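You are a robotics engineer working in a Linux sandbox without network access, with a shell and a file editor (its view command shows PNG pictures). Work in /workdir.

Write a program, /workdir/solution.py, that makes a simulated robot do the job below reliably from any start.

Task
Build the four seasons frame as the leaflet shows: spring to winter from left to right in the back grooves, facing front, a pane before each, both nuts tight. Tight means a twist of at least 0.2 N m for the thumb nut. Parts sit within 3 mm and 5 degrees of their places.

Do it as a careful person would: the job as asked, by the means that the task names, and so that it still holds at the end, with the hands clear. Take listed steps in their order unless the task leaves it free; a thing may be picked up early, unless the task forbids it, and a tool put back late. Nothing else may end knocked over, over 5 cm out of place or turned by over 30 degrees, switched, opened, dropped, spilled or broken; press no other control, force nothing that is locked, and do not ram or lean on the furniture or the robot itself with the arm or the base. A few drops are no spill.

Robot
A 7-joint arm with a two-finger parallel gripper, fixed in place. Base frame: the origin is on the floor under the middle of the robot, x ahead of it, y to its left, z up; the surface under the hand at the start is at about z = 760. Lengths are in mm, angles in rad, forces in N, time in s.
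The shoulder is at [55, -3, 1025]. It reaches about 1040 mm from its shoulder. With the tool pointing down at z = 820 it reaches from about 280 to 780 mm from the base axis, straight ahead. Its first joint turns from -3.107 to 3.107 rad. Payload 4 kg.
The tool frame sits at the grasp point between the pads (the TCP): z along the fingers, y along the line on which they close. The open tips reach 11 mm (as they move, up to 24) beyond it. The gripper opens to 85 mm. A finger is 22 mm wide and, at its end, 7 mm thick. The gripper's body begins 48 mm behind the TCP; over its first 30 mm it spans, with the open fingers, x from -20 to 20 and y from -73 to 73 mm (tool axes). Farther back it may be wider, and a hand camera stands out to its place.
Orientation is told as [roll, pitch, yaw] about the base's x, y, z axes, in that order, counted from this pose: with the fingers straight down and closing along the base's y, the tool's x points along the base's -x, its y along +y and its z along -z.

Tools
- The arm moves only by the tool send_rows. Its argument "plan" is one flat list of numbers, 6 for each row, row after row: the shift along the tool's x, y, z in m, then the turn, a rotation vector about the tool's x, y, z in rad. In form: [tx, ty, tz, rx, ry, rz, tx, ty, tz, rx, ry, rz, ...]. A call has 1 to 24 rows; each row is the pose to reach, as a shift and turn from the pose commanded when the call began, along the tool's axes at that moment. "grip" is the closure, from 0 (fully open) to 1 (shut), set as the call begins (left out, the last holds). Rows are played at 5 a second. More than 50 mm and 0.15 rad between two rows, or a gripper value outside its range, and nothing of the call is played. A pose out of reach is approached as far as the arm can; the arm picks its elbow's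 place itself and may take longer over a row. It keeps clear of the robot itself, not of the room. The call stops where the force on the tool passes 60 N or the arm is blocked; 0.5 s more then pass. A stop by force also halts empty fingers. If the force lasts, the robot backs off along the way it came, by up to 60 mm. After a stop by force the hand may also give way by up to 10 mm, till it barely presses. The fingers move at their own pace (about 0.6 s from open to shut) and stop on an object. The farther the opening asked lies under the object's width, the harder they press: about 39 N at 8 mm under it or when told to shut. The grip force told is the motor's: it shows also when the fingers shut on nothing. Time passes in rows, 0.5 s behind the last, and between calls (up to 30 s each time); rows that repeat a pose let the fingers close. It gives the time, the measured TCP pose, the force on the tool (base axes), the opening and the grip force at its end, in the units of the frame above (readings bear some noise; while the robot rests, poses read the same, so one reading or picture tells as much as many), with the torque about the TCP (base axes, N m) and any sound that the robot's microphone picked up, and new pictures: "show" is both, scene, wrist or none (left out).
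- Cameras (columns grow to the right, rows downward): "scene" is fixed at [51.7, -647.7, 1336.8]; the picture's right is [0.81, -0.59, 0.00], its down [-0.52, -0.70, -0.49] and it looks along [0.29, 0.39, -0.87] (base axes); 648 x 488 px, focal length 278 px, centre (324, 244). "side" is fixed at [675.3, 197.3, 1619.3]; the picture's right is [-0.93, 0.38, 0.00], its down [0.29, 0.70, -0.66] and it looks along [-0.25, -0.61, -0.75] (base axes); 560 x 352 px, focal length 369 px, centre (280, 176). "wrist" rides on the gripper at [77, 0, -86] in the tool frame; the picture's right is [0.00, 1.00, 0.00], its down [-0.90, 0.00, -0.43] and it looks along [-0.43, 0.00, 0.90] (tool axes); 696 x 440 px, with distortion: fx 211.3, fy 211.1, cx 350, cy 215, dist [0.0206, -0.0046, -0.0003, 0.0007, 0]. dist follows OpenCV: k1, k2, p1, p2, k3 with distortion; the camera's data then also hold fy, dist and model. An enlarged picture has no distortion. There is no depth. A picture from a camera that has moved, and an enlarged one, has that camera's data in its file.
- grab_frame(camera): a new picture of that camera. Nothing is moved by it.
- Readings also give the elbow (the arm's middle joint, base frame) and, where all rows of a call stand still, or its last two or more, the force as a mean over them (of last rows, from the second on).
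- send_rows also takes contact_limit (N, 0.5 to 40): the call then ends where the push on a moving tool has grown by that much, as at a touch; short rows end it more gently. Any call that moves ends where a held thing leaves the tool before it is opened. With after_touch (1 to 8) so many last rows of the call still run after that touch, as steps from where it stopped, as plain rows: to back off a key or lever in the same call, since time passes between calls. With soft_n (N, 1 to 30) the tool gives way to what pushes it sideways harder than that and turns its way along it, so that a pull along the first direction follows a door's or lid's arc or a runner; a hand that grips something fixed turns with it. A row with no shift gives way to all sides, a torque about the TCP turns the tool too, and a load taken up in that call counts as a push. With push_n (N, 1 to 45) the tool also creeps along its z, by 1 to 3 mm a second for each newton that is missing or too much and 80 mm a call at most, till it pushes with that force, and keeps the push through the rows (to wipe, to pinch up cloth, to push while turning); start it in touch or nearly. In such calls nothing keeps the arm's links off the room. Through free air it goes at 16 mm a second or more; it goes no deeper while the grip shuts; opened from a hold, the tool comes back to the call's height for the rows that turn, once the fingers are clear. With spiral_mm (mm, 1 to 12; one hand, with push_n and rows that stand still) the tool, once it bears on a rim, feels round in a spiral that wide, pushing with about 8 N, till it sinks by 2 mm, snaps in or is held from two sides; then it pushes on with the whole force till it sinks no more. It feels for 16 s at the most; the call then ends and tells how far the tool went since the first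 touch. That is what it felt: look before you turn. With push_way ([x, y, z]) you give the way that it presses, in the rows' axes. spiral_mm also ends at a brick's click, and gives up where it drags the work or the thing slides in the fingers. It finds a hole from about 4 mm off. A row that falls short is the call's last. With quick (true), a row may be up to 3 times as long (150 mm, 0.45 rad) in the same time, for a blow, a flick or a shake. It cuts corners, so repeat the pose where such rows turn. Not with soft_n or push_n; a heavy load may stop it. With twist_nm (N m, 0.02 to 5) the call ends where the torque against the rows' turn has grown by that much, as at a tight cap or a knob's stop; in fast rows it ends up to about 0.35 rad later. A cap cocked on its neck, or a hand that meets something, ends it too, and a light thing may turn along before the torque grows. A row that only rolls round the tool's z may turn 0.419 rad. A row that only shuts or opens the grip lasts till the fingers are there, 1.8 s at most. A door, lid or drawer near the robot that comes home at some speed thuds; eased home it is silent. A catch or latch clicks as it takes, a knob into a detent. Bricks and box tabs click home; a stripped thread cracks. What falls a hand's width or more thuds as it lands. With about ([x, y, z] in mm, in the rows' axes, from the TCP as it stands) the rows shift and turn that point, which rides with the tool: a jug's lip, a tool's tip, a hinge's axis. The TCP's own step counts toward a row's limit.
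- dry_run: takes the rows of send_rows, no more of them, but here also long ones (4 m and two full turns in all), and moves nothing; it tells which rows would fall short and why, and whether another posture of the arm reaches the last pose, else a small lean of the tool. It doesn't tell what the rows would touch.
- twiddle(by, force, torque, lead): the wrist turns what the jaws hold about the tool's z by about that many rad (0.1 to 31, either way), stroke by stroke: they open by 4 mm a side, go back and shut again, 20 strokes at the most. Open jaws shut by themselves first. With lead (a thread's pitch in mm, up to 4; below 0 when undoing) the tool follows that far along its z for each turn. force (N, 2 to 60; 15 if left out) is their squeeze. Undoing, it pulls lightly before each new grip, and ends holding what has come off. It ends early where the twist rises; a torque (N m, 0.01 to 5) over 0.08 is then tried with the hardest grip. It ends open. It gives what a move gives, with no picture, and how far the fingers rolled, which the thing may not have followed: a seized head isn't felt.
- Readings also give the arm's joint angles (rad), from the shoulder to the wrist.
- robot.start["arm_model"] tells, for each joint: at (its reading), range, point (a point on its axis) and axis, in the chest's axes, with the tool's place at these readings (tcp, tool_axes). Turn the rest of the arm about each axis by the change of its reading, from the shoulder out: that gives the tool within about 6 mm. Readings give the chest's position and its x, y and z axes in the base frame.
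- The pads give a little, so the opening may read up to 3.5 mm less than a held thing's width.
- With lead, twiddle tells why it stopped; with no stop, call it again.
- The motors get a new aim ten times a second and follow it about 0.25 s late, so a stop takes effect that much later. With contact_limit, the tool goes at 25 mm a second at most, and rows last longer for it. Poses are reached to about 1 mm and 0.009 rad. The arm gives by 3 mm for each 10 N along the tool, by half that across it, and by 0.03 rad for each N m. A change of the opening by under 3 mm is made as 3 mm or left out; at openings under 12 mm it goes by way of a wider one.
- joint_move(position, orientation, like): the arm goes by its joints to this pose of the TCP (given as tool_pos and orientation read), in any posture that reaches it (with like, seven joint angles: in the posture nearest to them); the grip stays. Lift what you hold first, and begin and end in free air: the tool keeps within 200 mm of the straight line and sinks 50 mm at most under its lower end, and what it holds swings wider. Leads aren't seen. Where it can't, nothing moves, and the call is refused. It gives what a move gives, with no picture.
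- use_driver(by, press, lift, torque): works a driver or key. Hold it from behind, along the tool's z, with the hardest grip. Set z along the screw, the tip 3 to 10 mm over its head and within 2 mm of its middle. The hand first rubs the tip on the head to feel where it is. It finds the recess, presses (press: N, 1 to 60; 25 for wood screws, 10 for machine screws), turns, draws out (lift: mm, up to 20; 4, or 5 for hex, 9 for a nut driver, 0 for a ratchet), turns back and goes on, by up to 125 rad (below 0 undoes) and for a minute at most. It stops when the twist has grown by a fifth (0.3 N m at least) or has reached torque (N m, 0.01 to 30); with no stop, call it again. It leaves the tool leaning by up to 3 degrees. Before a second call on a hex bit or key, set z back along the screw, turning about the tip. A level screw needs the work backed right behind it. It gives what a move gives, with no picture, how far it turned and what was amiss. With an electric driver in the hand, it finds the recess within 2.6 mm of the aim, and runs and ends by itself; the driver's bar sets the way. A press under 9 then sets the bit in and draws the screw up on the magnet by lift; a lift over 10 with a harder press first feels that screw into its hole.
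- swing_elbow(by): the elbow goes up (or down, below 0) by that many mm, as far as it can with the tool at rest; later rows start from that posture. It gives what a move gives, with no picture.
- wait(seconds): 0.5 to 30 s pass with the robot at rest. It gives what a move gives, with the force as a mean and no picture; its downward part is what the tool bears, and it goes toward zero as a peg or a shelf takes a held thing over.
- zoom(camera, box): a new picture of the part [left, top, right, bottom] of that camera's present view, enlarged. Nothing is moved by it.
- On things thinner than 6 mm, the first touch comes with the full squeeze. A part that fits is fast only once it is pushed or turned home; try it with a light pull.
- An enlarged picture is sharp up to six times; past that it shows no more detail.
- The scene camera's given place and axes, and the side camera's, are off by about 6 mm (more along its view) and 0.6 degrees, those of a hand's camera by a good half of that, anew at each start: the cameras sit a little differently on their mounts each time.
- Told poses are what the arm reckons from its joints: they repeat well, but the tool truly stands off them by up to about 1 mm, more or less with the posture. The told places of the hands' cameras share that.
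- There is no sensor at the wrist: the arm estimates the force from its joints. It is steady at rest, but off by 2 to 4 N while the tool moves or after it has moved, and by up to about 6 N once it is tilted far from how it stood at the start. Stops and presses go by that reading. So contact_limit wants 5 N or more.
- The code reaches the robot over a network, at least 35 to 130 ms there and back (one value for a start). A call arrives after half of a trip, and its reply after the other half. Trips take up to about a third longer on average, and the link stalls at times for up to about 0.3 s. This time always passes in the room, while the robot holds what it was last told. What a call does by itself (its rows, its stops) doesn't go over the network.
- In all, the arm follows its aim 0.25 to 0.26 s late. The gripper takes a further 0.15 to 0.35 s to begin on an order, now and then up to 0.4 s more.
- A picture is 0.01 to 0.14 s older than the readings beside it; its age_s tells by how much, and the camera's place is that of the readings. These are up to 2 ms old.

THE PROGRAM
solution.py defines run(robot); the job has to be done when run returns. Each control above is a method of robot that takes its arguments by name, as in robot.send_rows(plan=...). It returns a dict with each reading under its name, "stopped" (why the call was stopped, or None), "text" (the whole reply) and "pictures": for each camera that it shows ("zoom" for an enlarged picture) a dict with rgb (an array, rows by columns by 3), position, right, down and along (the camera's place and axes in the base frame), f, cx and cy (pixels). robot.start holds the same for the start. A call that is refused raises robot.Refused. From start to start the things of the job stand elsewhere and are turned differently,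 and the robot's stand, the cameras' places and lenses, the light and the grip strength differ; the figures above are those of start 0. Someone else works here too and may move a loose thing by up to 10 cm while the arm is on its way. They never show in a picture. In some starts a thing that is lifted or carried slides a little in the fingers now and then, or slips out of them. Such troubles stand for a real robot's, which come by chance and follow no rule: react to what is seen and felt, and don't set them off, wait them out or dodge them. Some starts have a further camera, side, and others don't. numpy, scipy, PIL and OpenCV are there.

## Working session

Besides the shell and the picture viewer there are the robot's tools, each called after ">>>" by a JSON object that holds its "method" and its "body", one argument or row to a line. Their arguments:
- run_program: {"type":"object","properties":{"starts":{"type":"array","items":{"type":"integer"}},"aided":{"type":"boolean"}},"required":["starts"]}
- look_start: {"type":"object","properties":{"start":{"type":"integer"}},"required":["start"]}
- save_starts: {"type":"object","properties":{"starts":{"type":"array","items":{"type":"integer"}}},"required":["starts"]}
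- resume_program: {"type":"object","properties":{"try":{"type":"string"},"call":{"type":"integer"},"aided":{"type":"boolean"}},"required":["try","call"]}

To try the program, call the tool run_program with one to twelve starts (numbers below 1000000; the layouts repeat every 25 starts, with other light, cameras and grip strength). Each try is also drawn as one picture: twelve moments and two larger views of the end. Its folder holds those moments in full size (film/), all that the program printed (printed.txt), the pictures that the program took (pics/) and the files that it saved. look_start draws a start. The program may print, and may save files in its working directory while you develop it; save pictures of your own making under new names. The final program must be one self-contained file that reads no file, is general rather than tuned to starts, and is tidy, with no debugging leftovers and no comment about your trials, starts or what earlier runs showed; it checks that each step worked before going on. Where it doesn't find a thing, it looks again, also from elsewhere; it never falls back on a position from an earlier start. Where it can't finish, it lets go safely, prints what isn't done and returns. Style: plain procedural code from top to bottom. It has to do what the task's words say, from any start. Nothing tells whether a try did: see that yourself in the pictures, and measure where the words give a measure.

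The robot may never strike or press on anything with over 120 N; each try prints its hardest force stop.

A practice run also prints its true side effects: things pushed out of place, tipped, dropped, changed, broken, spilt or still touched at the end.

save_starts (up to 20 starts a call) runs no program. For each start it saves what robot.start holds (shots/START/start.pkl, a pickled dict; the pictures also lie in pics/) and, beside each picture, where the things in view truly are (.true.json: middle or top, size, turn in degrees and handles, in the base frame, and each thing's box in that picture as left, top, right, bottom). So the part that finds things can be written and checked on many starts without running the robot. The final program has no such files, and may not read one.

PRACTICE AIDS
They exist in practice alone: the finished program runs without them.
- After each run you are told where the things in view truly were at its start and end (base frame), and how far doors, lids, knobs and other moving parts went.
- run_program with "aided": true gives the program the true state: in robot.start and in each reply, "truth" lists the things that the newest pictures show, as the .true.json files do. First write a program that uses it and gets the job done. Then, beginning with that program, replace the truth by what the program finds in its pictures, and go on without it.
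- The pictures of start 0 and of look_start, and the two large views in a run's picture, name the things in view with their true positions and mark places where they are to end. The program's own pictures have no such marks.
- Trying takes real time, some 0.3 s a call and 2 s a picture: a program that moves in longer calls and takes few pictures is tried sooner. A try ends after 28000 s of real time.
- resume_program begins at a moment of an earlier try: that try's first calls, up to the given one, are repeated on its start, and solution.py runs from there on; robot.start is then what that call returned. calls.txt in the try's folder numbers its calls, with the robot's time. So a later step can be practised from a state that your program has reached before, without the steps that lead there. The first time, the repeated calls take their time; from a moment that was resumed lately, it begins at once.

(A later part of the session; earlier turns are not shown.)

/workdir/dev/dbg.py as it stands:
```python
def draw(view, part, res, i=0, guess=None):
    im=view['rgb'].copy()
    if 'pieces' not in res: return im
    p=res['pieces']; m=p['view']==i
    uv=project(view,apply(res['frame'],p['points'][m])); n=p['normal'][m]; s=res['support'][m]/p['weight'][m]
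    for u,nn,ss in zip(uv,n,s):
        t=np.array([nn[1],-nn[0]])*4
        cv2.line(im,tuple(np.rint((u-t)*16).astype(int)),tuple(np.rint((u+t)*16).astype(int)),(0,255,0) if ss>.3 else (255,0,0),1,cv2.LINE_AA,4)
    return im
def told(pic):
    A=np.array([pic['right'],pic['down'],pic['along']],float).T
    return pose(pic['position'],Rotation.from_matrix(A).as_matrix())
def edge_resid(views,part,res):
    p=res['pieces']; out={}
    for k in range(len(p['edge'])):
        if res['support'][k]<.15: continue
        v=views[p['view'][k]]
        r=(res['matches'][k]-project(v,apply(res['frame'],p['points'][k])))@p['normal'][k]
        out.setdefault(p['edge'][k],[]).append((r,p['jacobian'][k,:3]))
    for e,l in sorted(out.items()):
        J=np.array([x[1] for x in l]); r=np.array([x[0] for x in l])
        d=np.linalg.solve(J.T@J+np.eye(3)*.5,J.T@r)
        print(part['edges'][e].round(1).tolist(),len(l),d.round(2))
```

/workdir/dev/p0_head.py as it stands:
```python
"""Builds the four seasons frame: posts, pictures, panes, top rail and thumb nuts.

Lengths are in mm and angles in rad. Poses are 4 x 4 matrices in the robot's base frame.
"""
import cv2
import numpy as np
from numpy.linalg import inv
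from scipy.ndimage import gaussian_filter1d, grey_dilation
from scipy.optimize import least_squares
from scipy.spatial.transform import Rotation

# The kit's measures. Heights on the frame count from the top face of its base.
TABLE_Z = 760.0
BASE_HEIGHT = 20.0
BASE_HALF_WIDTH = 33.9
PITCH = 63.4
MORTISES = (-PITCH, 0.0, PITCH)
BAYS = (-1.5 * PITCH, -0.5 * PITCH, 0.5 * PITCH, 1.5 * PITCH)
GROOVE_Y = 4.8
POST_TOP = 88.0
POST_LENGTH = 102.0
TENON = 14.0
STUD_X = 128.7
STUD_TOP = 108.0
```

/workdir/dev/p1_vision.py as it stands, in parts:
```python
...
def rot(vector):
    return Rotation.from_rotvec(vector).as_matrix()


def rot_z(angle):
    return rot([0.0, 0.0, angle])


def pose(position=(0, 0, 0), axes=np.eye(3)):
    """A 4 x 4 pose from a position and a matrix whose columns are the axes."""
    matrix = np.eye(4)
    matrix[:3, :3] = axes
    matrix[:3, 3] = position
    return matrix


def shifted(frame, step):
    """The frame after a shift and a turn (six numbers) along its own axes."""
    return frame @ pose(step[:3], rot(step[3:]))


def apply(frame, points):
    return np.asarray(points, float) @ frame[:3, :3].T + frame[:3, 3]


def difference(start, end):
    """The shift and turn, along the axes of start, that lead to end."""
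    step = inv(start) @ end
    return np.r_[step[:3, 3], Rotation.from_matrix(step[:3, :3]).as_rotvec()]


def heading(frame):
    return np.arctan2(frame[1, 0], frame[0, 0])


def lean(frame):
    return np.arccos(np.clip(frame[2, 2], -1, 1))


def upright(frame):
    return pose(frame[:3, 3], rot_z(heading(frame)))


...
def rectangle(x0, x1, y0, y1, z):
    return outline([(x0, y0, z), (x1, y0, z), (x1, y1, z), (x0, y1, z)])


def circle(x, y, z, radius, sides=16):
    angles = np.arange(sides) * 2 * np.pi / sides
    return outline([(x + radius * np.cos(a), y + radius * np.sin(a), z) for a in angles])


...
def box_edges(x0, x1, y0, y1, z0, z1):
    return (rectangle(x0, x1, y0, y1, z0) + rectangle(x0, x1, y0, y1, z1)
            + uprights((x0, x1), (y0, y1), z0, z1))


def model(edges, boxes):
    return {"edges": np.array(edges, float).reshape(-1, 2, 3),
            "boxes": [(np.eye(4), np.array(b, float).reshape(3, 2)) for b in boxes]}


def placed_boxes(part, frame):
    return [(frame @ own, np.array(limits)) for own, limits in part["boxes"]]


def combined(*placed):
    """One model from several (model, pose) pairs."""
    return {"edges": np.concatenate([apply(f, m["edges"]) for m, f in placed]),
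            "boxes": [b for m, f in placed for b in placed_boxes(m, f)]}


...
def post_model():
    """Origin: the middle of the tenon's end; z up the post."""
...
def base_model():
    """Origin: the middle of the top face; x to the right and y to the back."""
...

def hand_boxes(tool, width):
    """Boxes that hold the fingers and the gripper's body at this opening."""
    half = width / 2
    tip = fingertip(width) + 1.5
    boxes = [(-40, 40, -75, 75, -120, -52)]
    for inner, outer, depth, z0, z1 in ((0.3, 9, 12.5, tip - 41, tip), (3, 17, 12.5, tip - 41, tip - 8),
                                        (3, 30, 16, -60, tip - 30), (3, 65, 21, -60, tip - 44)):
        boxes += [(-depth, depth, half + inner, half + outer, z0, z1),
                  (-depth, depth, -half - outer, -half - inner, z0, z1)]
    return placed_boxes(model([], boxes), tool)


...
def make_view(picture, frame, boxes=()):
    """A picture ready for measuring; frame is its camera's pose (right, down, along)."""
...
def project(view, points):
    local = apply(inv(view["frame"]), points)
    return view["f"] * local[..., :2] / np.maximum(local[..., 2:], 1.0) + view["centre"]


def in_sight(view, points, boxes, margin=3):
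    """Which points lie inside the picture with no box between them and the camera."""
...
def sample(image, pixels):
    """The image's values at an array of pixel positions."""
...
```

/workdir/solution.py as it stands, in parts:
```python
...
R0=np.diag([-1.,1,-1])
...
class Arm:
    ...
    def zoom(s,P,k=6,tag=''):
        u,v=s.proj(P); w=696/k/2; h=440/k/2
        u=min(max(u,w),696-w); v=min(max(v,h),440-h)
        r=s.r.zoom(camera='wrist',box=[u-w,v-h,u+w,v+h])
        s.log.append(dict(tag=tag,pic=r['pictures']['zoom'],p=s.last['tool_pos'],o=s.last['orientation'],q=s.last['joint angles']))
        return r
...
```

View /tmp/a.png

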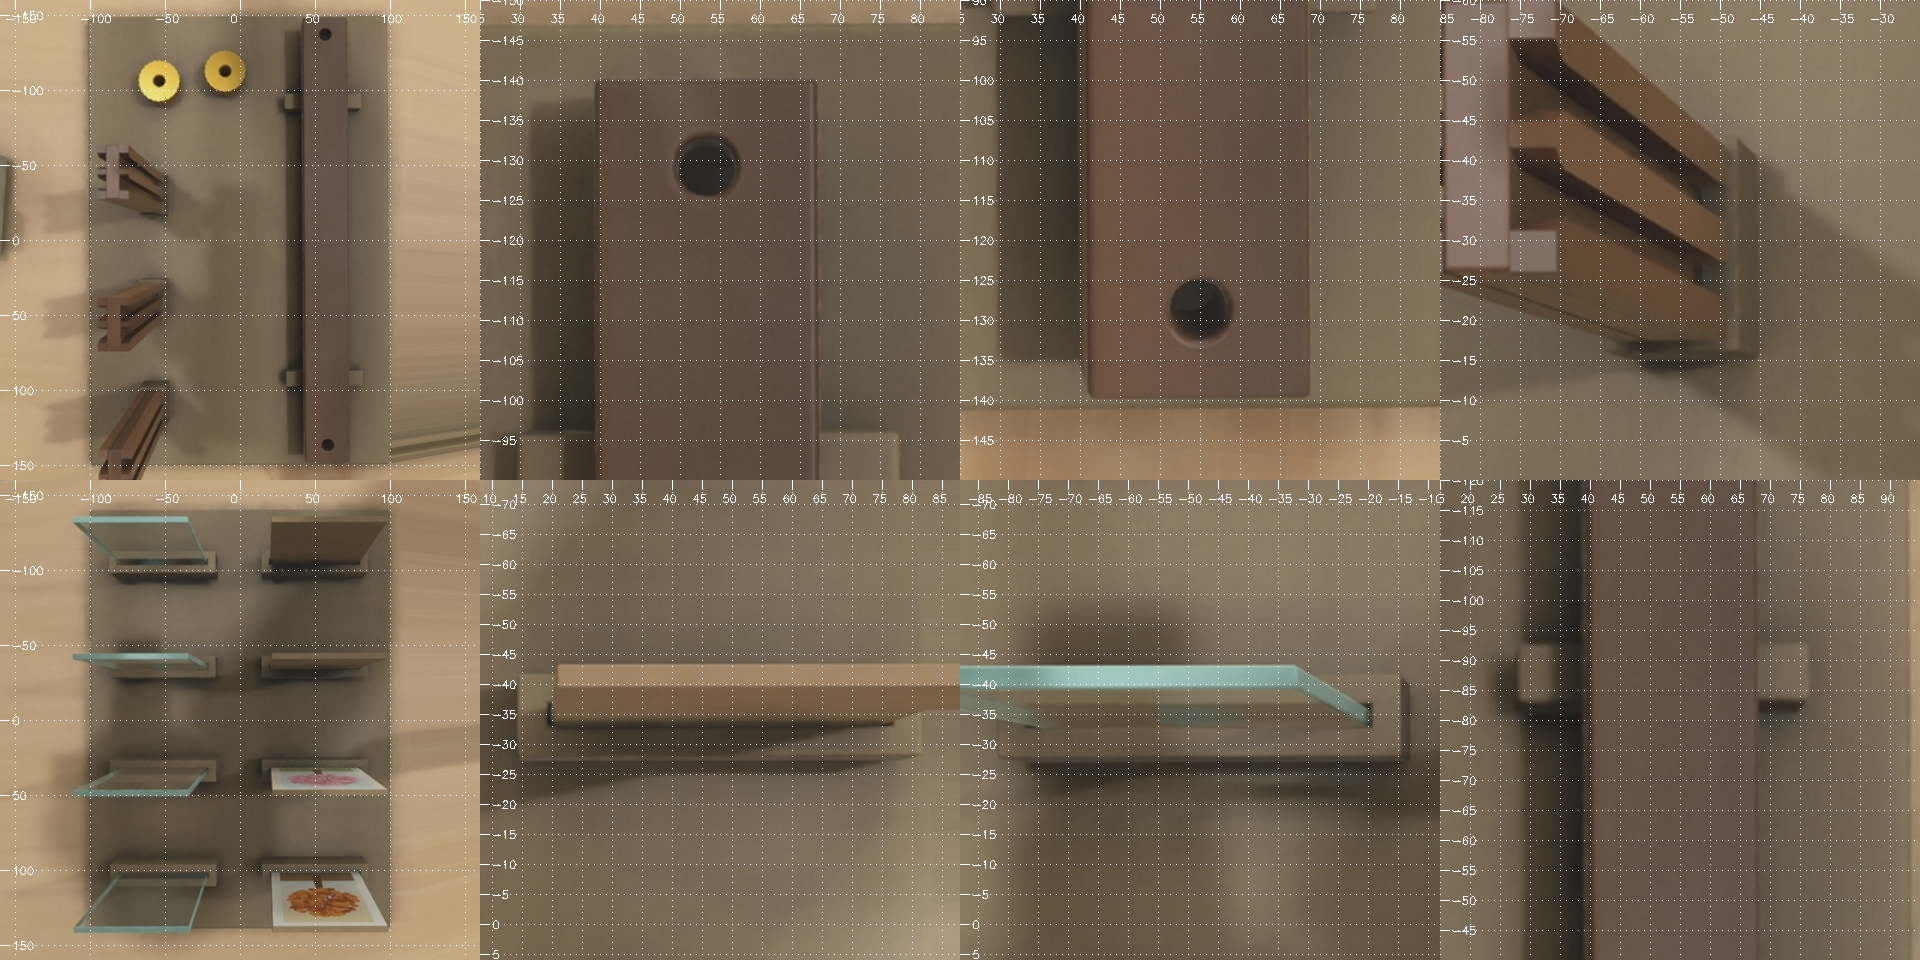

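View /tmp/b.png

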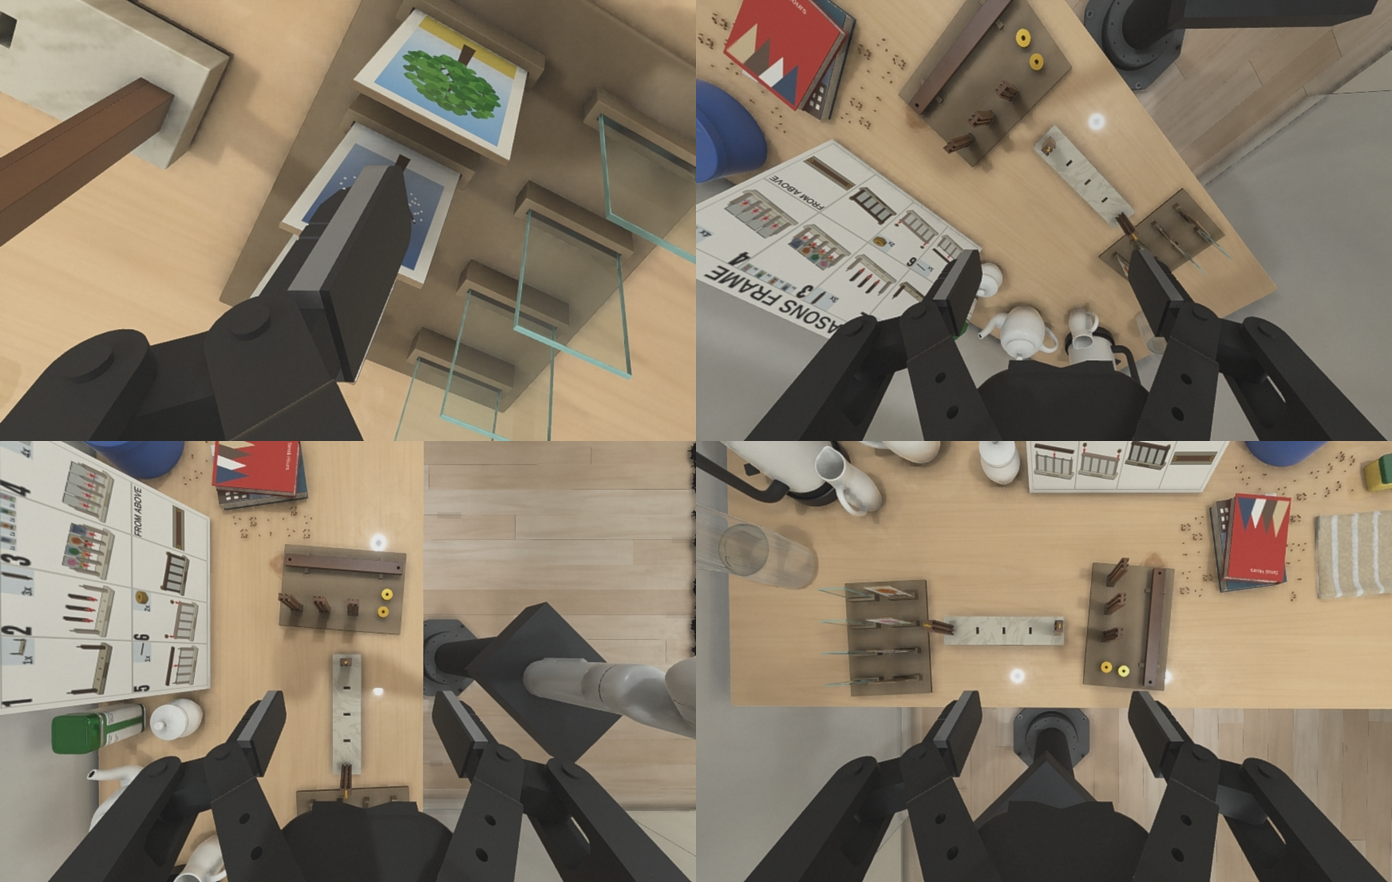

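```bash
cd /workdir
python3 - <<'E'
import pickle
for s in range(0,40,3): print(s,pickle.load(open(f'/workdir/shots/{s}/start.pkl','rb'))['joint angles'])
E
cat >> dev/p0_head.py <<'E'
E
python3 - <<'E'
p='/workdir/dev/p0_head.py'; s=open(p).read().rstrip()+'''
PLATE_WIDTH, PLATE_HEIGHT = 56.0, 86.0
RAIL_LENGTH, RAIL_WIDTH, RAIL_HEIGHT = 280.0, 28.0, 10.0
NUT_RADIUS, NUT_HEIGHT = 12.6, 13.0
THREAD_PITCH = 1.0
BOARD_HEIGHT = 8.0
SEASONS = ("spring", "summer", "autumn", "winter")

# The robot.
TOOL_DOWN = np.diag([-1.0, 1.0, -1.0])
WRIST_TO_TCP = 310.0
EASY_REACH = 716.0
ROLL_LIMIT = 2.95


class Setback(Exception):
    """A step did not work out as planned."""


'''
open(p,'w').write(s)
p='/workdir/dev/p1_vision.py'; s=open(p).read()
s=s.replace('''def hand_boxes(''','''def plate_model():
    """A picture or a pane. Origin: the middle of its lower edge; a picture faces along -y."""
    size = (-PLATE_WIDTH / 2, PLATE_WIDTH / 2, -1.5, 1.5, 0, PLATE_HEIGHT)
    return model(box_edges(*size), [size])


def rail_model():
    """Origin: the middle of its underside."""
    size = (-RAIL_LENGTH / 2, RAIL_LENGTH / 2, -RAIL_WIDTH / 2, RAIL_WIDTH / 2, 0, RAIL_HEIGHT)
    holes = [e for x in (-STUD_X, STUD_X) for e in circle(x, 0, RAIL_HEIGHT, 4.0, 12)]
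    return model(box_edges(*size) + holes, [size])


def nut_model():
    """Origin: the middle of its top face."""
    return model(circle(0, 0, 0, NUT_RADIUS + 0.1, 24) + circle(0, 0, 0, 3.7, 12), [])


def post_board_model():
    """Origin: the middle of its top face."""
    sockets = [(-63, -47, y - 13, y + 13, 0, 16) for y in (-30, 38, 106)]
    return model(rectangle(-100, 100, -150, 150, 0), sockets)


def plate_board_model():
    """Origin: the middle of its top face."""
    holders = [(x - 33.7, x + 33.7, y - 7, y + 7, 0, 16) for x in (-48, 48) for y in (-100, -34, 32, 98)]
    return model(rectangle(-100, 100, -140, 140, 0) + [e for h in holders for e in rectangle(*h[:4], 16)],
                 holders)


BASE, POST, PLATE, RAIL, NUT = base_model(), post_model(), plate_model(), rail_model(), nut_model()
BOARDS = {"post board": post_board_model(), "plate board": plate_board_model()}


def kit_parts():
    """The parts that come on the two boards, each with its place on its board."""
    def part(name, shape, board, place):
        return {"name": name, "model": shape, "board": board, "place": place, "state": "stored"}

    parts = [part("post", POST, "post board", pose((-55, y, 2))) for y in (106, 38, -30)]
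    for name, x in (("picture", 48), ("pane", -48)):
        parts += [part(name, PLATE, "plate board", pose((x, y, 0))) for y in (98, 32, -34, -100)]
    return parts + [part("rail", RAIL, "post board", pose((55, 0, 8), rot_z(np.pi / 2)))]


def hand_boxes(''')
open(p,'w').write(s)
E
cat > dev/p2_motion.py <<'E'


# ---------------------------------------------------------------- moving and looking
# "job" is one dict that holds the robot, its latest readings and all that has been found.

def note(job, reply):
    """Keeps the readings of a reply."""
    axes = Rotation.from_euler("xyz", reply["orientation"]).as_matrix() @ TOOL_DOWN
    job.update(tool=pose(reply["tool_pos"], axes), width=reply["width"], joints=reply["joint angles"],
               force=np.array(reply.get("mean force", reply["ft_force"])))
    return reply


def closure(width):
    """The grip value that opens the fingers to this width."""
    return float(np.clip(1 - width / 85.0, 0, 1))


def tool_pose(position, azimuth, pitch=0.0):
    """Fingers down, camera on the side of the azimuth; pitch swings the fingers to that side."""
    return pose(position, rot_z(azimuth + np.pi) @ TOOL_DOWN @ rot([0, pitch, 0]))


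def raised(frame, height):
    return pose((0, 0, height)) @ frame


def wrap(angle):
    return (angle + np.pi) % (2 * np.pi) - np.pi


def bearing(frame):
    return np.arctan2(frame[1, 3], frame[0, 3])


def reachable(job, tool):
    return np.linalg.norm(apply(tool, (0, 0, -WRIST_TO_TCP)) - job["shoulder"]) <= EASY_REACH


def follow(job, poses, stride=40.0, **options):
    """Moves the tool along straight lines through the poses. Tells whether it got through."""
    path, start = [], job["aim"]
    for end in poses:
        step = difference(start, end)
        count = max(1, int(np.ceil(max(np.linalg.norm(step[:3]) / stride, np.linalg.norm(step[3:]) / 0.13))))
        path += [shifted(start, step * (k + 1) / count) for k in range(count)]
        start = end
    for first in range(0, len(path), 24):
        rows = [difference(job["aim"], p) * (1e-3, 1e-3, 1e-3, 1, 1, 1) for p in path[first:first + 24]]
        reply = note(job, job["robot"].send_rows(plan=np.ravel(rows).tolist(), **options))
        job["aim"] = path[first:first + 24][-1]
        if reply["stopped"]:
            job["aim"] = job["tool"]
            return False
    return True


def glide(job, poses, stride=40.0, **options):
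    """A move through free air, which ends at rest."""
    if not follow(job, list(poses) + [poses[-1]], stride, **options):
        raise Setback("the arm was stopped on its way")
    miss = difference(job["aim"], job["tool"])
    job["aim"] = shifted(job["aim"], 0.3 * miss)
    if np.linalg.norm(miss[:3]) > 6:
        raise Setback("the arm did not reach its pose")


def travel(job, goal, height, **options):
    """Up to a safe height, across, and down to the goal; the wrist turns the way its joint allows."""
    start = job["aim"]
    over_start = raised(start, max(0, height - start[2, 3]))
    over_goal = raised(goal, max(0, height - goal[2, 3]))
    turn = wrap(heading(goal) - heading(start))
    roll = job["joints"][6] + turn - wrap(bearing(goal) - bearing(start))
    if abs(roll) > ROLL_LIMIT + 0.2:
        turn -= 2 * np.pi * np.sign(roll)
    way = [over_start]
    if abs(turn) > 2:
        way.append(pose((over_start[:3, 3] + over_goal[:3, 3]) / 2, rot_z(turn / 2) @ start[:3, :3]))
    glide(job, way + [over_goal, goal], **options)


def align(job, goal, point):
    """Brings a point that rides with the tool over the place that it has at the goal pose."""
    glide(job, [goal], 15)
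    for _ in range(2):
        miss = apply(job["tool"], point) - apply(goal, point)
        if np.linalg.norm(miss[:2]) < 0.6:
            break
        job["aim"] = pose(miss) @ goal
        follow(job, [goal, goal])


def set_opening(job, width):
    """Opens or shuts the fingers where they are, and tells the opening that results."""
    note(job, job["robot"].send_rows(plan=[0.0] * 6, grip=closure(width)))
    return job["width"]


def picture_frame(picture):
    axes = np.array([picture["right"], picture["down"], picture["along"]], float).T
    return pose(picture["position"], Rotation.from_matrix(axes).as_matrix())


def look(job, points=None, margin=12):
    """A view from the hand's camera, enlarged as far as it still shows these points."""
    lens = job["lens"]
    size = np.array(lens["rgb"].shape[1::-1], float)
    centre, half = size / 2, size / 2
    if points is not None:
        eye = {"frame": job["tool"] @ job["mount"] @ job["correction"], "f": lens["f"],
               "centre": np.array([lens["cx"], lens["cy"]])}
        pixels = np.clip(project(eye, points), 0, size)
        low, high = pixels.min(0) - margin, pixels.max(0) + margin
        half = size / 2 * np.clip(np.max((high - low) / size), 1 / 6, 1)
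        centre = np.clip((low + high) / 2, half, size - half)
    box = np.r_[centre - half, centre + half].tolist()
    picture = job["robot"].zoom(camera="wrist", box=box)["pictures"]["zoom"]
    return make_view(picture, picture_frame(picture) @ job["correction"], hand_boxes(job["tool"], job["width"]))


def corners(part, frame):
    return apply(frame, part["edges"].reshape(-1, 3))


def camera_pose(job, eye, azimuth, pitch=0.0):
    """The tool pose that puts the hand's camera at eye, or nearer to the robot if that is too far."""
    tool = tool_pose(eye, azimuth, pitch)
    tool[:3, 3] -= tool[:3, :3] @ job["mount"][:3, 3]
    inward = job["shoulder"][:2] - tool[:2, 3]
    while not reachable(job, tool):
        tool[:2, 3] += 5 * inward / np.linalg.norm(inward)
    return tool
E
cat > dev/p3_find.py <<'E'


# ---------------------------------------------------------------- finding the things

def top_view(view, height, cell, half_size):
    """The view's features redrawn on a level plane below its camera, and that map's corner."""
    corner = view["frame"][:2, 3] - half_size
    steps = np.arange(0, 2 * half_size, cell)
    points = np.stack(np.broadcast_arrays(corner[0] + steps, corner[1] + steps[:, None], height), axis=-1)
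    seen = in_sight(view, points, [])
    return sample(view["features"], project(view, points)), seen, corner


def rectangles(view, height, length, width, cell=3.0, half_size=660.0, count=5):
    """The likeliest poses of a level rectangle of this size, judged by the contrast along its sides."""
    chart, seen, corner = top_view(view, height, cell, half_size)
    seen = cv2.erode(seen.astype(np.uint8), np.ones((7, 7), np.uint8))[..., None]
    chart = cv2.GaussianBlur(chart, (0, 0), 1.2)
    slope_y, slope_x = (np.gradient(chart, axis=a) * seen for a in (0, 1))
    size = len(chart)
    spans = (int(round(length / cell / 2)), int(round(width / cell / 2)))
    candidates = []
    for angle in np.radians(np.arange(0, 180, 3)):
        warp = cv2.getRotationMatrix2D((size / 2, size / 2), np.degrees(angle), 1)
        slopes = (np.cos(angle) * slope_x + np.sin(angle) * slope_y,
                  np.cos(angle) * slope_y - np.sin(angle) * slope_x)
        score = 0
        for axis, slope in enumerate(slopes):
            window = (1, spans[1]) if axis == 0 else (spans[0], 1)
            side = np.linalg.norm(cv2.blur(cv2.warpAffine(slope, warp, (size, size)), window), axis=2)
            side = side / (side + 0.04)
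            for across in (-spans[axis], spans[axis]):
                for along in (-spans[1 - axis] // 2, spans[1 - axis] // 2):
                    score = score + np.roll(side, (across, along), (1 - axis, axis))
        peaks = np.argwhere((score == cv2.dilate(score, np.ones((15, 15), np.uint8))) & (score > 0.75 * score.max()))
        for row, column in peaks:
            spot = corner + cell * cv2.invertAffineTransform(warp) @ (column, row, 1)
            candidates.append((score[row, column], pose((*spot, height), rot_z(angle))))
    chosen = []
    for _, frame in sorted(candidates, key=lambda c: -c[0]):
        if all(np.linalg.norm(frame[:2, 3] - other[:2, 3]) > width / 2 for other in chosen):
            chosen.append(frame)
        if len(chosen) == count:
            break
    return chosen


def turned_round(frame):
    return frame @ pose(axes=rot_z(np.pi))


def assembly(job, name):
    """The model of the base or of a board with the parts that are on it now."""
    if name == "base":
        return combined((BASE, np.eye(4)),
                        *[(p["model"], p["seat"]) for p in job["parts"] if p["state"] == "built"])
    return combined((BOARDS[name], np.eye(4)),
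                    *[(p["model"], p["place"]) for p in job["parts"]
                      if p["board"] == name and p["state"] == "stored"])


def survey_pose(direction, radius=450.0, height=420.0):
    """A high pose from which the hand's camera looks straight down."""
    return tool_pose((radius * np.cos(direction), radius * np.sin(direction), TABLE_Z + height), direction, 0.44)


def find_assembly(job, name, view):
    """The pose of the base or of a board in a survey view, or None."""
    shape = assembly(job, name)
    height = job["table"] + (BASE_HEIGHT if name == "base" else BOARD_HEIGHT)
    length, width = 2 * shape["edges"][:4, 0, :2].max(0)
    best = {"quality": 0.0}
    for guess in rectangles(view, height, length, width):
        close = look(job, corners(shape, guess))
        for frame in (guess, turned_round(guess)):
            found = fit([close], shape, frame, (4, 4, 3, 0.004, 0.004, 0.025))
            if found["count"] > 30 and found["quality"] > best["quality"]:
                best = found
        if best["quality"] > 0.4:
            return upright(best["frame"])
    return None


def survey(job, names):
    """Finds the named assemblies from above, looking from further places for those not seen."""
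    missing = list(names)
    for direction, radius in ((-0.75, 450), (-0.35, 480), (-1.15, 480), (-0.75, 350), (0.05, 450), (-1.5, 450)):
        travel(job, survey_pose(direction, radius), job["table"] + 260, grip=0.0)
        view = look(job)
        for name in list(missing):
            frame = find_assembly(job, name, view)
            if frame is not None:
                job[name] = frame
                missing.remove(name)
        if not missing:
            return
    raise Setback("the %s was not found" % " and the ".join(missing))


def calibrate(job):
    """Views the base from several sides, and works out its pose and how the hand's camera truly sits."""
    base = job["base"]
    sightings = []
    for spot, turn, pitch in (((0, 0, 230), 1.57, 0.0), ((0, 0, 175), 3.0, 0.0), ((0, -60, 190), 1.57, -0.35),
                              ((-70, 0, 160), 0.0, 0.0), ((40, 0, 175), -0.9, 0.0), ((-30, 0, 260), 0.0, 0.3),
                              ((60, 0, 170), 0.0, -0.3)):
        azimuth = job["azimuth"] + turn
        glide(job, [tool_pose(apply(base, spot), azimuth, pitch)])
        view = look(job, corners(BASE, base))
        found = fit([view], BASE, base, (5, 5, 3, 0.008, 0.008, 0.015))
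        if found["quality"] > 0.35:
            sightings.append((view, found))
    if len(sightings) < 5:
        raise Setback("the base was not seen well enough")

    def misses(x):
        parts = [x / (3, 3, 3, 0.006, 0.006, 0.006, 10, 10, 0.5, 0.001, 0.001, 0.1)]
        for view, found in sightings:
            pieces = found["pieces"]
            seen = project(dict(view, frame=shifted(view["frame"], x[:6])), apply(shifted(level, x[6:]), pieces["points"]))
            miss = ((seen - found["matches"]) * pieces["normal"]).sum(1) / pieces["scale"]
            parts.append(miss * np.sqrt(found["support"]) / 0.5)
        return np.concatenate(parts)

    level = pose((*base[:2, 3], job["table"] + BASE_HEIGHT), base[:3, :3])
    x = least_squares(misses, np.zeros(12), loss="soft_l1", x_scale="jac").x
    job["correction"] = shifted(job["correction"], x[:6])
    job["base"] = upright(shifted(level, x[6:]))
    return [view for view, _ in sightings]
E
cat > dev/p4_job.py <<'E'


# ---------------------------------------------------------------- handling the parts

def grasp_pose(job, point, azimuth, lift):
    """The most upright grasp, at a point, that can also be raised by lift."""
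    for pitch in np.radians(sorted(range(-30, 31, 2), key=abs)):
        tool = tool_pose(point, azimuth, pitch)
        if reachable(job, raised(tool, lift)):
            return tool
    return min((tool_pose(point, azimuth, p) for p in (-0.52, 0.52)),
               key=lambda t: np.linalg.norm(apply(t, (0, 0, -WRIST_TO_TCP)) - job["shoulder"]))


def pulled_in(job, tool):
    """The pose, moved toward the robot as far as is needed to reach it."""
    tool = tool.copy()
    inward = job["shoulder"][:2] - tool[:2, 3]
    while not reachable(job, tool):
        tool[:2, 3] += 2 * inward / np.linalg.norm(inward)
    return tool


def sight_stored(job, part):
    """Looks at a part on its board from close by and tells its pose."""
    name = part["board"]
    frame = job[name] @ part["place"]
    top = corners(part["model"], frame)[:, 2].max()
    eye = apply(frame, (50, -45, 0))
    eye[2] = top + 165
    travel(job, camera_pose(job, eye, heading(frame)), job["table"] + 165, grip=closure(50))
    shape = assembly(job, name)
    view = look(job, corners(part["model"], frame), 30)
    board = fit([view], shape, job[name], (3, 3, 2, 0.002, 0.002, 0.012))
    others = placed_boxes(shape, board["frame"])
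    found = fit([view], part["model"], board["frame"] @ part["place"], (0.7, 0.5, 0.4, 0.015, 0.004, 0.01), others)
    return found["frame"]


def take_post(job, part):
    frame = sight_stored(job, part)
    grasp = grasp_pose(job, apply(frame, (0, 0, POST_LENGTH - 12)), heading(frame), 20)
    glide(job, [pulled_in(job, raised(grasp, 62)), raised(grasp, 30)], grip=closure(46))
    if not follow(job, [grasp, grasp], 15):
        raise Setback("blocked")
    held = inv(job["tool"]) @ frame
    width = set_opening(job, 0)
    follow(job, [raised(job["aim"], 22)], 8)
    glide(job, [pulled_in(job, raised(job["aim"], 120))])
    return held


def enter_corner_first(job, held, mouth, corner, play, tilt, press):
    """Dips a leading corner into an opening, slides it against the opening's corner and sets the part upright."""
    corner, tilt = np.array(corner, float), np.array(tilt)
    side = np.sign(corner)

    def tool_for(outward, depth, share):
        axes = rot(share * tilt)
        spot = corner + side * outward - (0, 0, depth)
        return mouth @ pose(spot - axes @ corner, axes) @ inv(held)

    def depth():
        return -apply(inv(mouth) @ job["tool"] @ held, corner)[2]

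    align(job, tool_for(play - 1.8, -3, 1), apply(held, corner))
    trace(job, 'aligned', inv(mouth) @ job["tool"] @ held @ pose(corner))
    follow(job, [tool_for(play - 1.8, press, 1)], 2)
    trace(job, 'dipped', inv(mouth) @ job["tool"] @ held @ pose(corner))
    follow(job, [tool_for(play + 2.2, press, 1)], 1)
    trace(job, 'slid', inv(mouth) @ job["tool"] @ held @ pose(corner))
    follow(job, [tool_for(play + 1, press + 1, 0.5), tool_for(0, press + 2, 0.2), tool_for(0, press + 3, 0)], 4)
    trace(job, 'upright', inv(mouth) @ job["tool"] @ held @ pose(corner))
    return depth()


def build_post(job, part, x):
    held = take_post(job, part)
    seat = pose((x, 0, -TENON))
    hover = job["base"] @ pose((x, 0, 20)) @ inv(held)
    travel(job, hover, hover[2, 3] + 105)
    view = look(job, np.r_[corners(POST, job["tool"] @ held), apply(job["base"], [(x + 75, -34, 0), (x + 75, 34, 0)])], 5)
    found = fit([view], POST, job["tool"] @ held, (3, 0.7, 3, 0.008, 0.03, 0.01))
    print('held change', difference(held, inv(job["tool"]) @ found["frame"]).round(3))
    held = inv(job["tool"]) @ found["frame"]
    base = fit([view], assembly(job, "base"), job["base"], (1, 1, 0.5, 0.001, 0.001, 0.002), placed_boxes(POST, found["frame"]))
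    print('base change', difference(job["base"], base["frame"]).round(3))
    mouth = base["frame"] @ pose((x, 0, 0))
    depth = enter_corner_first(job, held, mouth, (3, -8, 0), 0.35, (0.09, 0.21, 0), 2.3)
    follow(job, [raised(job["aim"], -14)], 2, contact_limit=12)
    trace(job, 'home', inv(mouth) @ job["tool"] @ held)
    set_opening(job, 44)
    glide(job, [raised(job["tool"], 60)])
    part.update(state="built", seat=seat)
    view = look(job, corners(POST, job["base"] @ seat))
    found = fit([view], POST, job["base"] @ seat, (2, 2, 2, 0.02, 0.02, 0.02), placed_boxes(BASE, job["base"]))
    print('seated', difference(job["base"] @ seat, found["frame"]).round(3))


def begin(robot):
    start = robot.start
    job = {"robot": robot, "parts": kit_parts(), "table": TABLE_Z, "correction": np.eye(4),
           "lens": start["pictures"]["wrist"]}
    note(job, start)
    job["aim"] = job["tool"]
    job["mount"] = inv(job["tool"]) @ picture_frame(job["lens"])
    job["shoulder"] = np.add(start["arm_model"]["point"][1], start["chest position"])
    first = survey_pose(-0.75)
    angles = Rotation.from_matrix(first[:3, :3] @ TOOL_DOWN).as_euler("xyz")
    note(job, robot.joint_move(position=first[:3, 3].tolist(), orientation=angles.tolist(),
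                               like=[-0.75, -0.1, 0, 1.6, 0, 1.2, 0]))
    job["aim"] = first
    return job


def run(robot):
    job = begin(robot)
    survey(job, ("base", "post board", "plate board"))
    if np.dot(job["base"][:2, 1], job["base"][:2, 3]) < 0:
        job["base"] = turned_round(job["base"])
    job["azimuth"] = heading(job["base"])
    calibrate(job)
    print('calib', difference(np.eye(4), job["correction"]).round(4), job["base"][:3, 3], np.degrees(heading(job["base"])))
    for part, x in zip(job["parts"][:3], MORTISES):
        build_post(job, part, x)
E
cat > dev/hook.py <<'E'


# ---- development hooks
import pickle, sys, time
np.set_printoptions(suppress=True, linewidth=200)
_fit = fit; _n = [0]; _LOG = []
def fit(views, part, guess, spread, others=()):
    r = _fit(views, part, guess, spread, others)
    _n[0] += 1
    who = sys._getframe(1).f_code.co_name
    print('  fit%03d %s q=%.2f n=%d' % (_n[0], who, r['quality'], r['count']), r['frame'][:3, 3].round(1), 'yaw %.1f lean %.1f' % (np.degrees(heading(r['frame'])), np.degrees(lean(r['frame']))), 'd', (difference(guess, r['frame'])*[1,1,1,57.3,57.3,57.3]).round(1))
    for i, v in enumerate(views):
        cv2.imwrite('fit%03d_%d.jpg' % (_n[0], i), draw(v, part, r, i)[..., ::-1], [cv2.IMWRITE_JPEG_QUALITY, 85])
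    pickle.dump(dict(views=[dict({k: x for k, x in v.items() if k not in ('features', 'rgb')}, png=cv2.imencode('.png', v['rgb'])[1]) for v in views], part=part, guess=guess, spread=spread, others=others, frame=r['frame']), open('fit%03d.pkl' % _n[0], 'wb'))
    return r
_note = note
def note(job, reply):
    job['reply'] = reply
    for line in reply['text'].split('\n'):
        if not line.startswith(('time', 'tool_pos', 'orient', 'ft_f', 'mean f', 'wrist_t', 'width', 'grasp_f', 'joint', 'elbow', 'chest')):
            print('  [%.0f s] %s' % (reply['time'], line[:110]))
    return _note(job, reply)
def trace(job, tag, frame=None):
    print('  %s t=%.0f' % (tag, job['reply']['time']), '' if frame is None else (difference(np.eye(4), frame)*[1,1,1,57.3,57.3,57.3]).round(1), 'F', job['force'], 'w', job['width'])
E
cat > dev/build.sh <<'E'
#!/bin/bash
cd /workdir
cat dev/p0_head.py dev/p1_vision.py dev/p2_motion.py dev/p3_find.py dev/p4_job.py > solution.py
if [ "$1" != final ]; then cat dev/dbg.py dev/hook.py $1 >> solution.py; fi
python3 -c "import ast;ast.parse(open('/workdir/solution.py').read())"
E
chmod +x dev/build.sh; dev/build.sh
cat > /tmp/t.py <<'E'
exec(open('/workdir/solution.py').read())
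L=pickle.load(open('/workdir/runs/008_start2/log.pkl','rb'))
l=L[-1]; R0=TOOL_DOWN
v=make_view(l['pic'],told(l['pic']),hand_boxes(pose(l['p'],Rotation.from_euler('xyz',l['o']).as_matrix()@R0),85))
for z,a,b in((780,290,68),(768,200,300),(768,200,280)):
    t=time.time(); print([(f[:2,3].round(0).tolist(),round(np.degrees(heading(f)))) for f in rectangles(v,z,a,b)],time.time()-t)
E
python3 /tmp/t.py
```

```text
0 [-1.016, 0.311, 0.387, 1.386, -0.117, 1.466, -1.742]
3 [-1.41, 0.431, 0.03, 1.414, -0.014, 1.302, -1.702]
6 [0.094, 0.499, 0.74, 1.374, -0.335, 1.395, -2.501]
9 [-0.691, 0.278, 0.459, 1.396, -0.122, 1.496, -1.997]
12 [-1.005, 0.314, 0.023, 1.431, -0.007, 1.396, -2.11]
15 [-0.815, 0.258, 0.01, 1.492, -0.002, 1.391, -2.316]
18 [-1.328, 0.325, 0.003, 1.45, 0.0, 1.368, -1.81]
21 [-1.478, 0.389, 0.387, 1.386, -0.147, 1.395, -1.276]
24 [-0.991, 0.278, 0.065, 1.438, -0.019, 1.429, -2.087]
27 [-0.881, 0.187, 0.007, 1.59, -0.002, 1.365, -2.255]
30 [-0.881, 0.255, -0.009, 1.401, 0.002, 1.487, -2.267]
33 [-1.354, 0.108, 0.002, 1.559, 0.0, 1.473, -1.785]
36 [-1.244, 0.316, 0.017, 1.478, -0.005, 1.347, -1.878]
39 [-1.21, 0.274, 0.014, 1.642, -0.003, 1.223, -1.918]
[([277.0, -852.0], 153), ([484.0, -277.0], 45), ([311.0, -470.0], 129), ([340.0, -893.0], 24), ([226.0, -860.0], 177)] 1.7015235424041748
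[([641.0, -75.0], 48), ([259.0, -516.0], 39), ([246.0, -836.0], 132), ([338.0, -296.0], 135), ([762.0, 142.0], 150)] 1.5782361030578613
[([650.0, -83.0], 48), ([272.0, -532.0], 39), ([234.0, -837.0], 135), ([306.0, -328.0], 135), ([762.0, 142.0], 150)] 1.5909030437469482
```

```bash
cd /workdir; python3 - <<'E'
p='/workdir/dev/p3_find.py'; s=open(p).read()
a=s.index('def rectangles('); b=s.index('def turned_round')
s=s[:a]+'''def rectangles(view, height, length, width, tint, cell=3.0, half_size=660.0, count=4):
    """The likeliest poses of a level rectangle of this size, judged by the contrast along its sides.

    tint weighs brightness, redness and yellowness so that the rectangle stands out from its ground.
    """
    chart, seen, corner = top_view(view, height, cell, half_size)
    seen = cv2.erode(seen.astype(np.uint8), np.ones((7, 7), np.uint8))
    chart = cv2.GaussianBlur(chart @ np.array(tint, np.float32), (0, 0), 1.2)
    slope_y, slope_x = (np.gradient(chart, axis=a) * seen for a in (0, 1))
    size = len(chart)
    spans = (int(round(length / cell / 2)), int(round(width / cell / 2)))
    candidates = []
    for angle in np.radians(np.arange(0, 180, 2)):
        warp = cv2.getRotationMatrix2D((size / 2, size / 2), np.degrees(angle), 1)
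        cos, sin = float(np.cos(angle)), float(np.sin(angle))
        score = 0
        for axis, slope in enumerate((cos * slope_x + sin * slope_y, cos * slope_y - sin * slope_x)):
            window = (1, spans[1]) if axis == 0 else (spans[0], 1)
            side = cv2.blur(cv2.warpAffine(slope / (np.abs(slope) + 0.04), warp, (size, size)), window)
            for sign in (-1, 1):
                for along in (-spans[1 - axis] // 2, spans[1 - axis] // 2):
                    score = score + sign * np.roll(side, (sign * spans[axis], along), (1 - axis, axis))
        peaks = (score == cv2.dilate(score, np.ones((15, 15), np.uint8))) & (score > max(2.0, 0.7 * score.max()))
        for row, column in np.argwhere(peaks):
            spot = corner + cell * cv2.invertAffineTransform(warp) @ (column, row, 1)
            candidates.append((score[row, column], pose((*spot, height), rot_z(angle))))
    chosen = []
    for _, frame in sorted(candidates, key=lambda c: -c[0]):
        if len(chosen) < count and all(np.linalg.norm(frame[:2, 3] - f[:2, 3]) > width / 2 for f in chosen):
            chosen.append(frame)
    return chosen


'''+s[b:]
s=s.replace('''    for guess in rectangles(view, height, length, width):''','''    for guess in rectangles(view, height, length, width, (0, -0.5, -0.5) if name == "base" else (-1, 0, 0)):''')
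s=s.replace("(4, 4, 3, 0.004, 0.004, 0.025)","(6, 6, 3, 0.004, 0.004, 0.025)")
open(p,'w').write(s)
E
dev/build.sh; sed -i 's/rectangles(v,z,a,b)/rectangles(v,z,a,b,(0,-.5,-.5) if z==780 else (-1,0,0))/' /tmp/t.py; python3 /tmp/t.py
```

```text
[([462.0, -298.0], 44), ([162.0, -992.0], 48), ([576.0, -692.0], 42), ([162.0, -833.0], 134)] 0.6454613208770752
[([260.0, -515.0], 40), ([646.0, -79.0], 48), ([377.0, -646.0], 44), ([222.0, -900.0], 54)] 0.6329009532928467
[([650.0, -83.0], 48), ([266.0, -522.0], 40), ([226.0, -894.0], 42), ([150.0, -665.0], 126)] 0.6580781936645508
```

>>> {"method": "run_program", "body": {
  "starts": [2]
}}

```text
start 2: the program ran to its end; ended at 103 s after 71 calls; force stops 0; side effects: none; picture: runs/009_start2/film.png
truly, at the start (base frame, mm): frame post middle [286.0, -457.0, 821.0], turned -139.0 degrees; frame post middle [330.0, -509.0, 821.0], turned -139.0 degrees; frame post middle [374.0, -561.0, 821.0], turned -139.0 degrees; spring picture middle [653.0, -133.0, 811.0], turned -132.0 degrees; clear pane middle [620.0, 27.0, 811.0], turned -132.0 degrees; summer picture middle [555.0, -45.0, 811.0], turned -132.0 degrees; clear pane middle [669.0, -18.0, 811.0], turned -132.0 degrees; autumn picture middle [702.0, -178.0, 811.0], turned -132.0 degrees; clear pane middle [718.0, -62.0, 811.0], turned -132.0 degrees; winter picture middle [604.0, -89.0, 811.0], turned -132.0 degrees; clear pane middle [766.0, -107.0, 811.0], turned -132.0 degrees; top rail middle [222.0, -552.0, 781.0], turned -49.0 degrees; thumb nut middle [235.0, -406.0, 774.0], turned -17.0 degrees; thumb nut middle [199.0, -429.0, 774.0], turned -139.0 degrees; frame post board middle [263.0, -516.0, 772.0], turned -139.0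 degrees; frame base middle [470.0, -293.0, 824.0], turned -135.0 degrees
truly, at the end (base frame, mm): frame post middle [425.0, -338.0, 817.0], turned -135.0 degrees; frame post middle [469.0, -293.0, 817.0], turned -135.0 degrees; frame post middle [515.0, -248.0, 817.0], turned -135.0 degrees; spring picture middle [653.0, -133.0, 811.0], turned -132.0 degrees; clear pane middle [620.0, 27.0, 811.0], turned -132.0 degrees; summer picture middle [555.0, -45.0, 811.0], turned -132.0 degrees; clear pane middle [669.0, -18.0, 811.0], turned -132.0 degrees; autumn picture middle [702.0, -178.0, 811.0], turned -132.0 degrees; clear pane middle [718.0, -62.0, 811.0], turned -132.0 degrees; winter picture middle [604.0, -89.0, 811.0], turned -132.0 degrees; clear pane middle [766.0, -107.0, 811.0], turned -132.0 degrees; top rail middle [222.0, -552.0, 781.0], turned -49.0 degrees; thumb nut middle [235.0, -406.0, 774.0], turned -17.0 degrees; thumb nut middle [199.0, -429.0, 774.0], turned -139.0 degrees; frame base middle [470.0, -293.0, 824.0], turned -135.0 degrees; frame post board middle [263.0, -516.0, 772.0], turned -139.0 degrees
.8 12.3 -0.3] F [ 3.1 -0.3  0.4] w 24.1
  upright t=51 [ 4.7 -8.4 -5.1 -0.2 -0.5  0.2] F [-2.  -2.6  0.5] w 24.1
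  home t=53 [ -0.1  -0.3 -14.4   0.   -0.2   0.2] F [-3.1  1.6 10.3] w 24.1
  fit018 build_post q=0.77 n=76 [ 514.7 -247.6  765.1] yaw -134.9 lean 0.0 d [ 0.2 -0.5 -0.5 -0.   0.   0.1]
seated [ 0.192 -0.546 -0.478 -0.     0.001  0.002]
  fit019 sight_stored q=0.60 n=117 [ 263.4 -515.6  766.9] yaw -139.4 lean 0.1 d [-6.4  1.3  0.7 -0.1 -0.1  0. ]
  fit020 sight_stored q=0.60 n=64 [ 330.  -508.6  768.9] yaw -139.4 lean 0.0 d [-0.1  0.1  0.1  0.1  0.1 -0. ]
  fit021 build_post q=0.66 n=53 [ 470.9 -291.9  799. ] yaw -135.2 lean 0.3 d [-0.7 -0.2 -0.3  0.4  0.2 -0. ]
held change [-0.65  -0.203 -0.264  0.006  0.003 -0.   ]
  fit022 build_post q=0.77 n=30 [ 469.7 -292.7  779.4] yaw -134.9 lean 0.0 d [ 0.5 -0.5 -0.2  0.   0.   0.1]
base change [ 0.485 -0.484 -0.214  0.     0.     0.001]
  aligned t=70 [ 1.2 -6.7  3.5  5.1 12.2 -0.2] F [-0.9 -0.9  0.5] w 24.1
  dipped t=71 [ 1.3 -6.4 -2.1  5.1 12.  -0.2] F [-1.7  0.6  2.1] w 24.1
  slid t=73 [ 2.2 -8.2 -1.8  5.8 12.6 -0.1] F [ 3.6 -0.1 -0.3] w 24.1
  upright t=75 [ 4.5 -8.2 -5.9  0.1 -0.1 -0.2] F [-3.4 -2.3  0. ] w 24.1
  home t=77 [ -0.4   0.2 -14.7   0.2   0.2  -0.3] F [-1.8  0.7 10.8] w 24.1
  fit023 build_post q=0.73 n=76 [ 469.3 -292.7  765.2] yaw -135.1 lean 0.1 d [ 0.7 -0.7 -0.3 -0.   0.1 -0.1]
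seated [ 0.741 -0.677 -0.339 -0.     0.001 -0.002]
  fit024 sight_stored q=0.64 n=76 [ 263.6 -515.6  766.9] yaw -139.4 lean 0.0 d [-6.6  1.5  0.6 -0.  -0.   0. ]
  fit025 sight_stored q=0.65 n=64 [ 286. -457.  769.] yaw -139.4 lean 0.0 d [-0.1  0.   0.1  0.   0.1 -0. ]
  fit026 build_post q=0.70 n=54 [ 425.7 -337.6  798. ] yaw -135.0 lean 0.1 d [-0.5 -0.5 -1.2 -0.1 -0.1  0. ]
held change [-0.503 -0.524 -1.197 -0.001 -0.001  0.001]
  fit027 build_post q=0.76 n=45 [ 469.6 -292.8  779.2] yaw -134.9 lean 0.0 d [ 0.6 -0.4 -0.4 -0.   0.   0.1]
base change [ 0.634 -0.449 -0.354 -0.     0.     0.001]
  aligned t=93 [ 1.3 -6.3  2.8  5.1 12.1 -0.2] F [-1.1 -0.8  0.4] w 24.1
  dipped t=94 [ 1.3 -6.2 -2.1  5.1 12.1 -0.2] F [-1.  -0.6  0.8] w 24.1
  slid t=96 [ 3.4 -8.8 -2.1  5.7 12.5 -0.1] F [ 4.  -1.3 -0.7] w 24.1
  upright t=98 [ 4.2 -8.7 -5.6 -0.2 -0.5 -0.2] F [-2.3 -2.4  1.5] w 24.1
  home t=100 [ -0.8  -0.2 -15.   -0.2  -0.    0.1] F [-4.6  1.9  9.6] w 24.1
  fit028 build_post q=0.75 n=76 [ 425.3 -337.7  765. ] yaw -134.8 lean 0.1 d [ 0.4 -0.  -0.6 -0.   0.1  0.2]
seated [ 0.356 -0.03  -0.571 -0.001  0.002  0.003]
```

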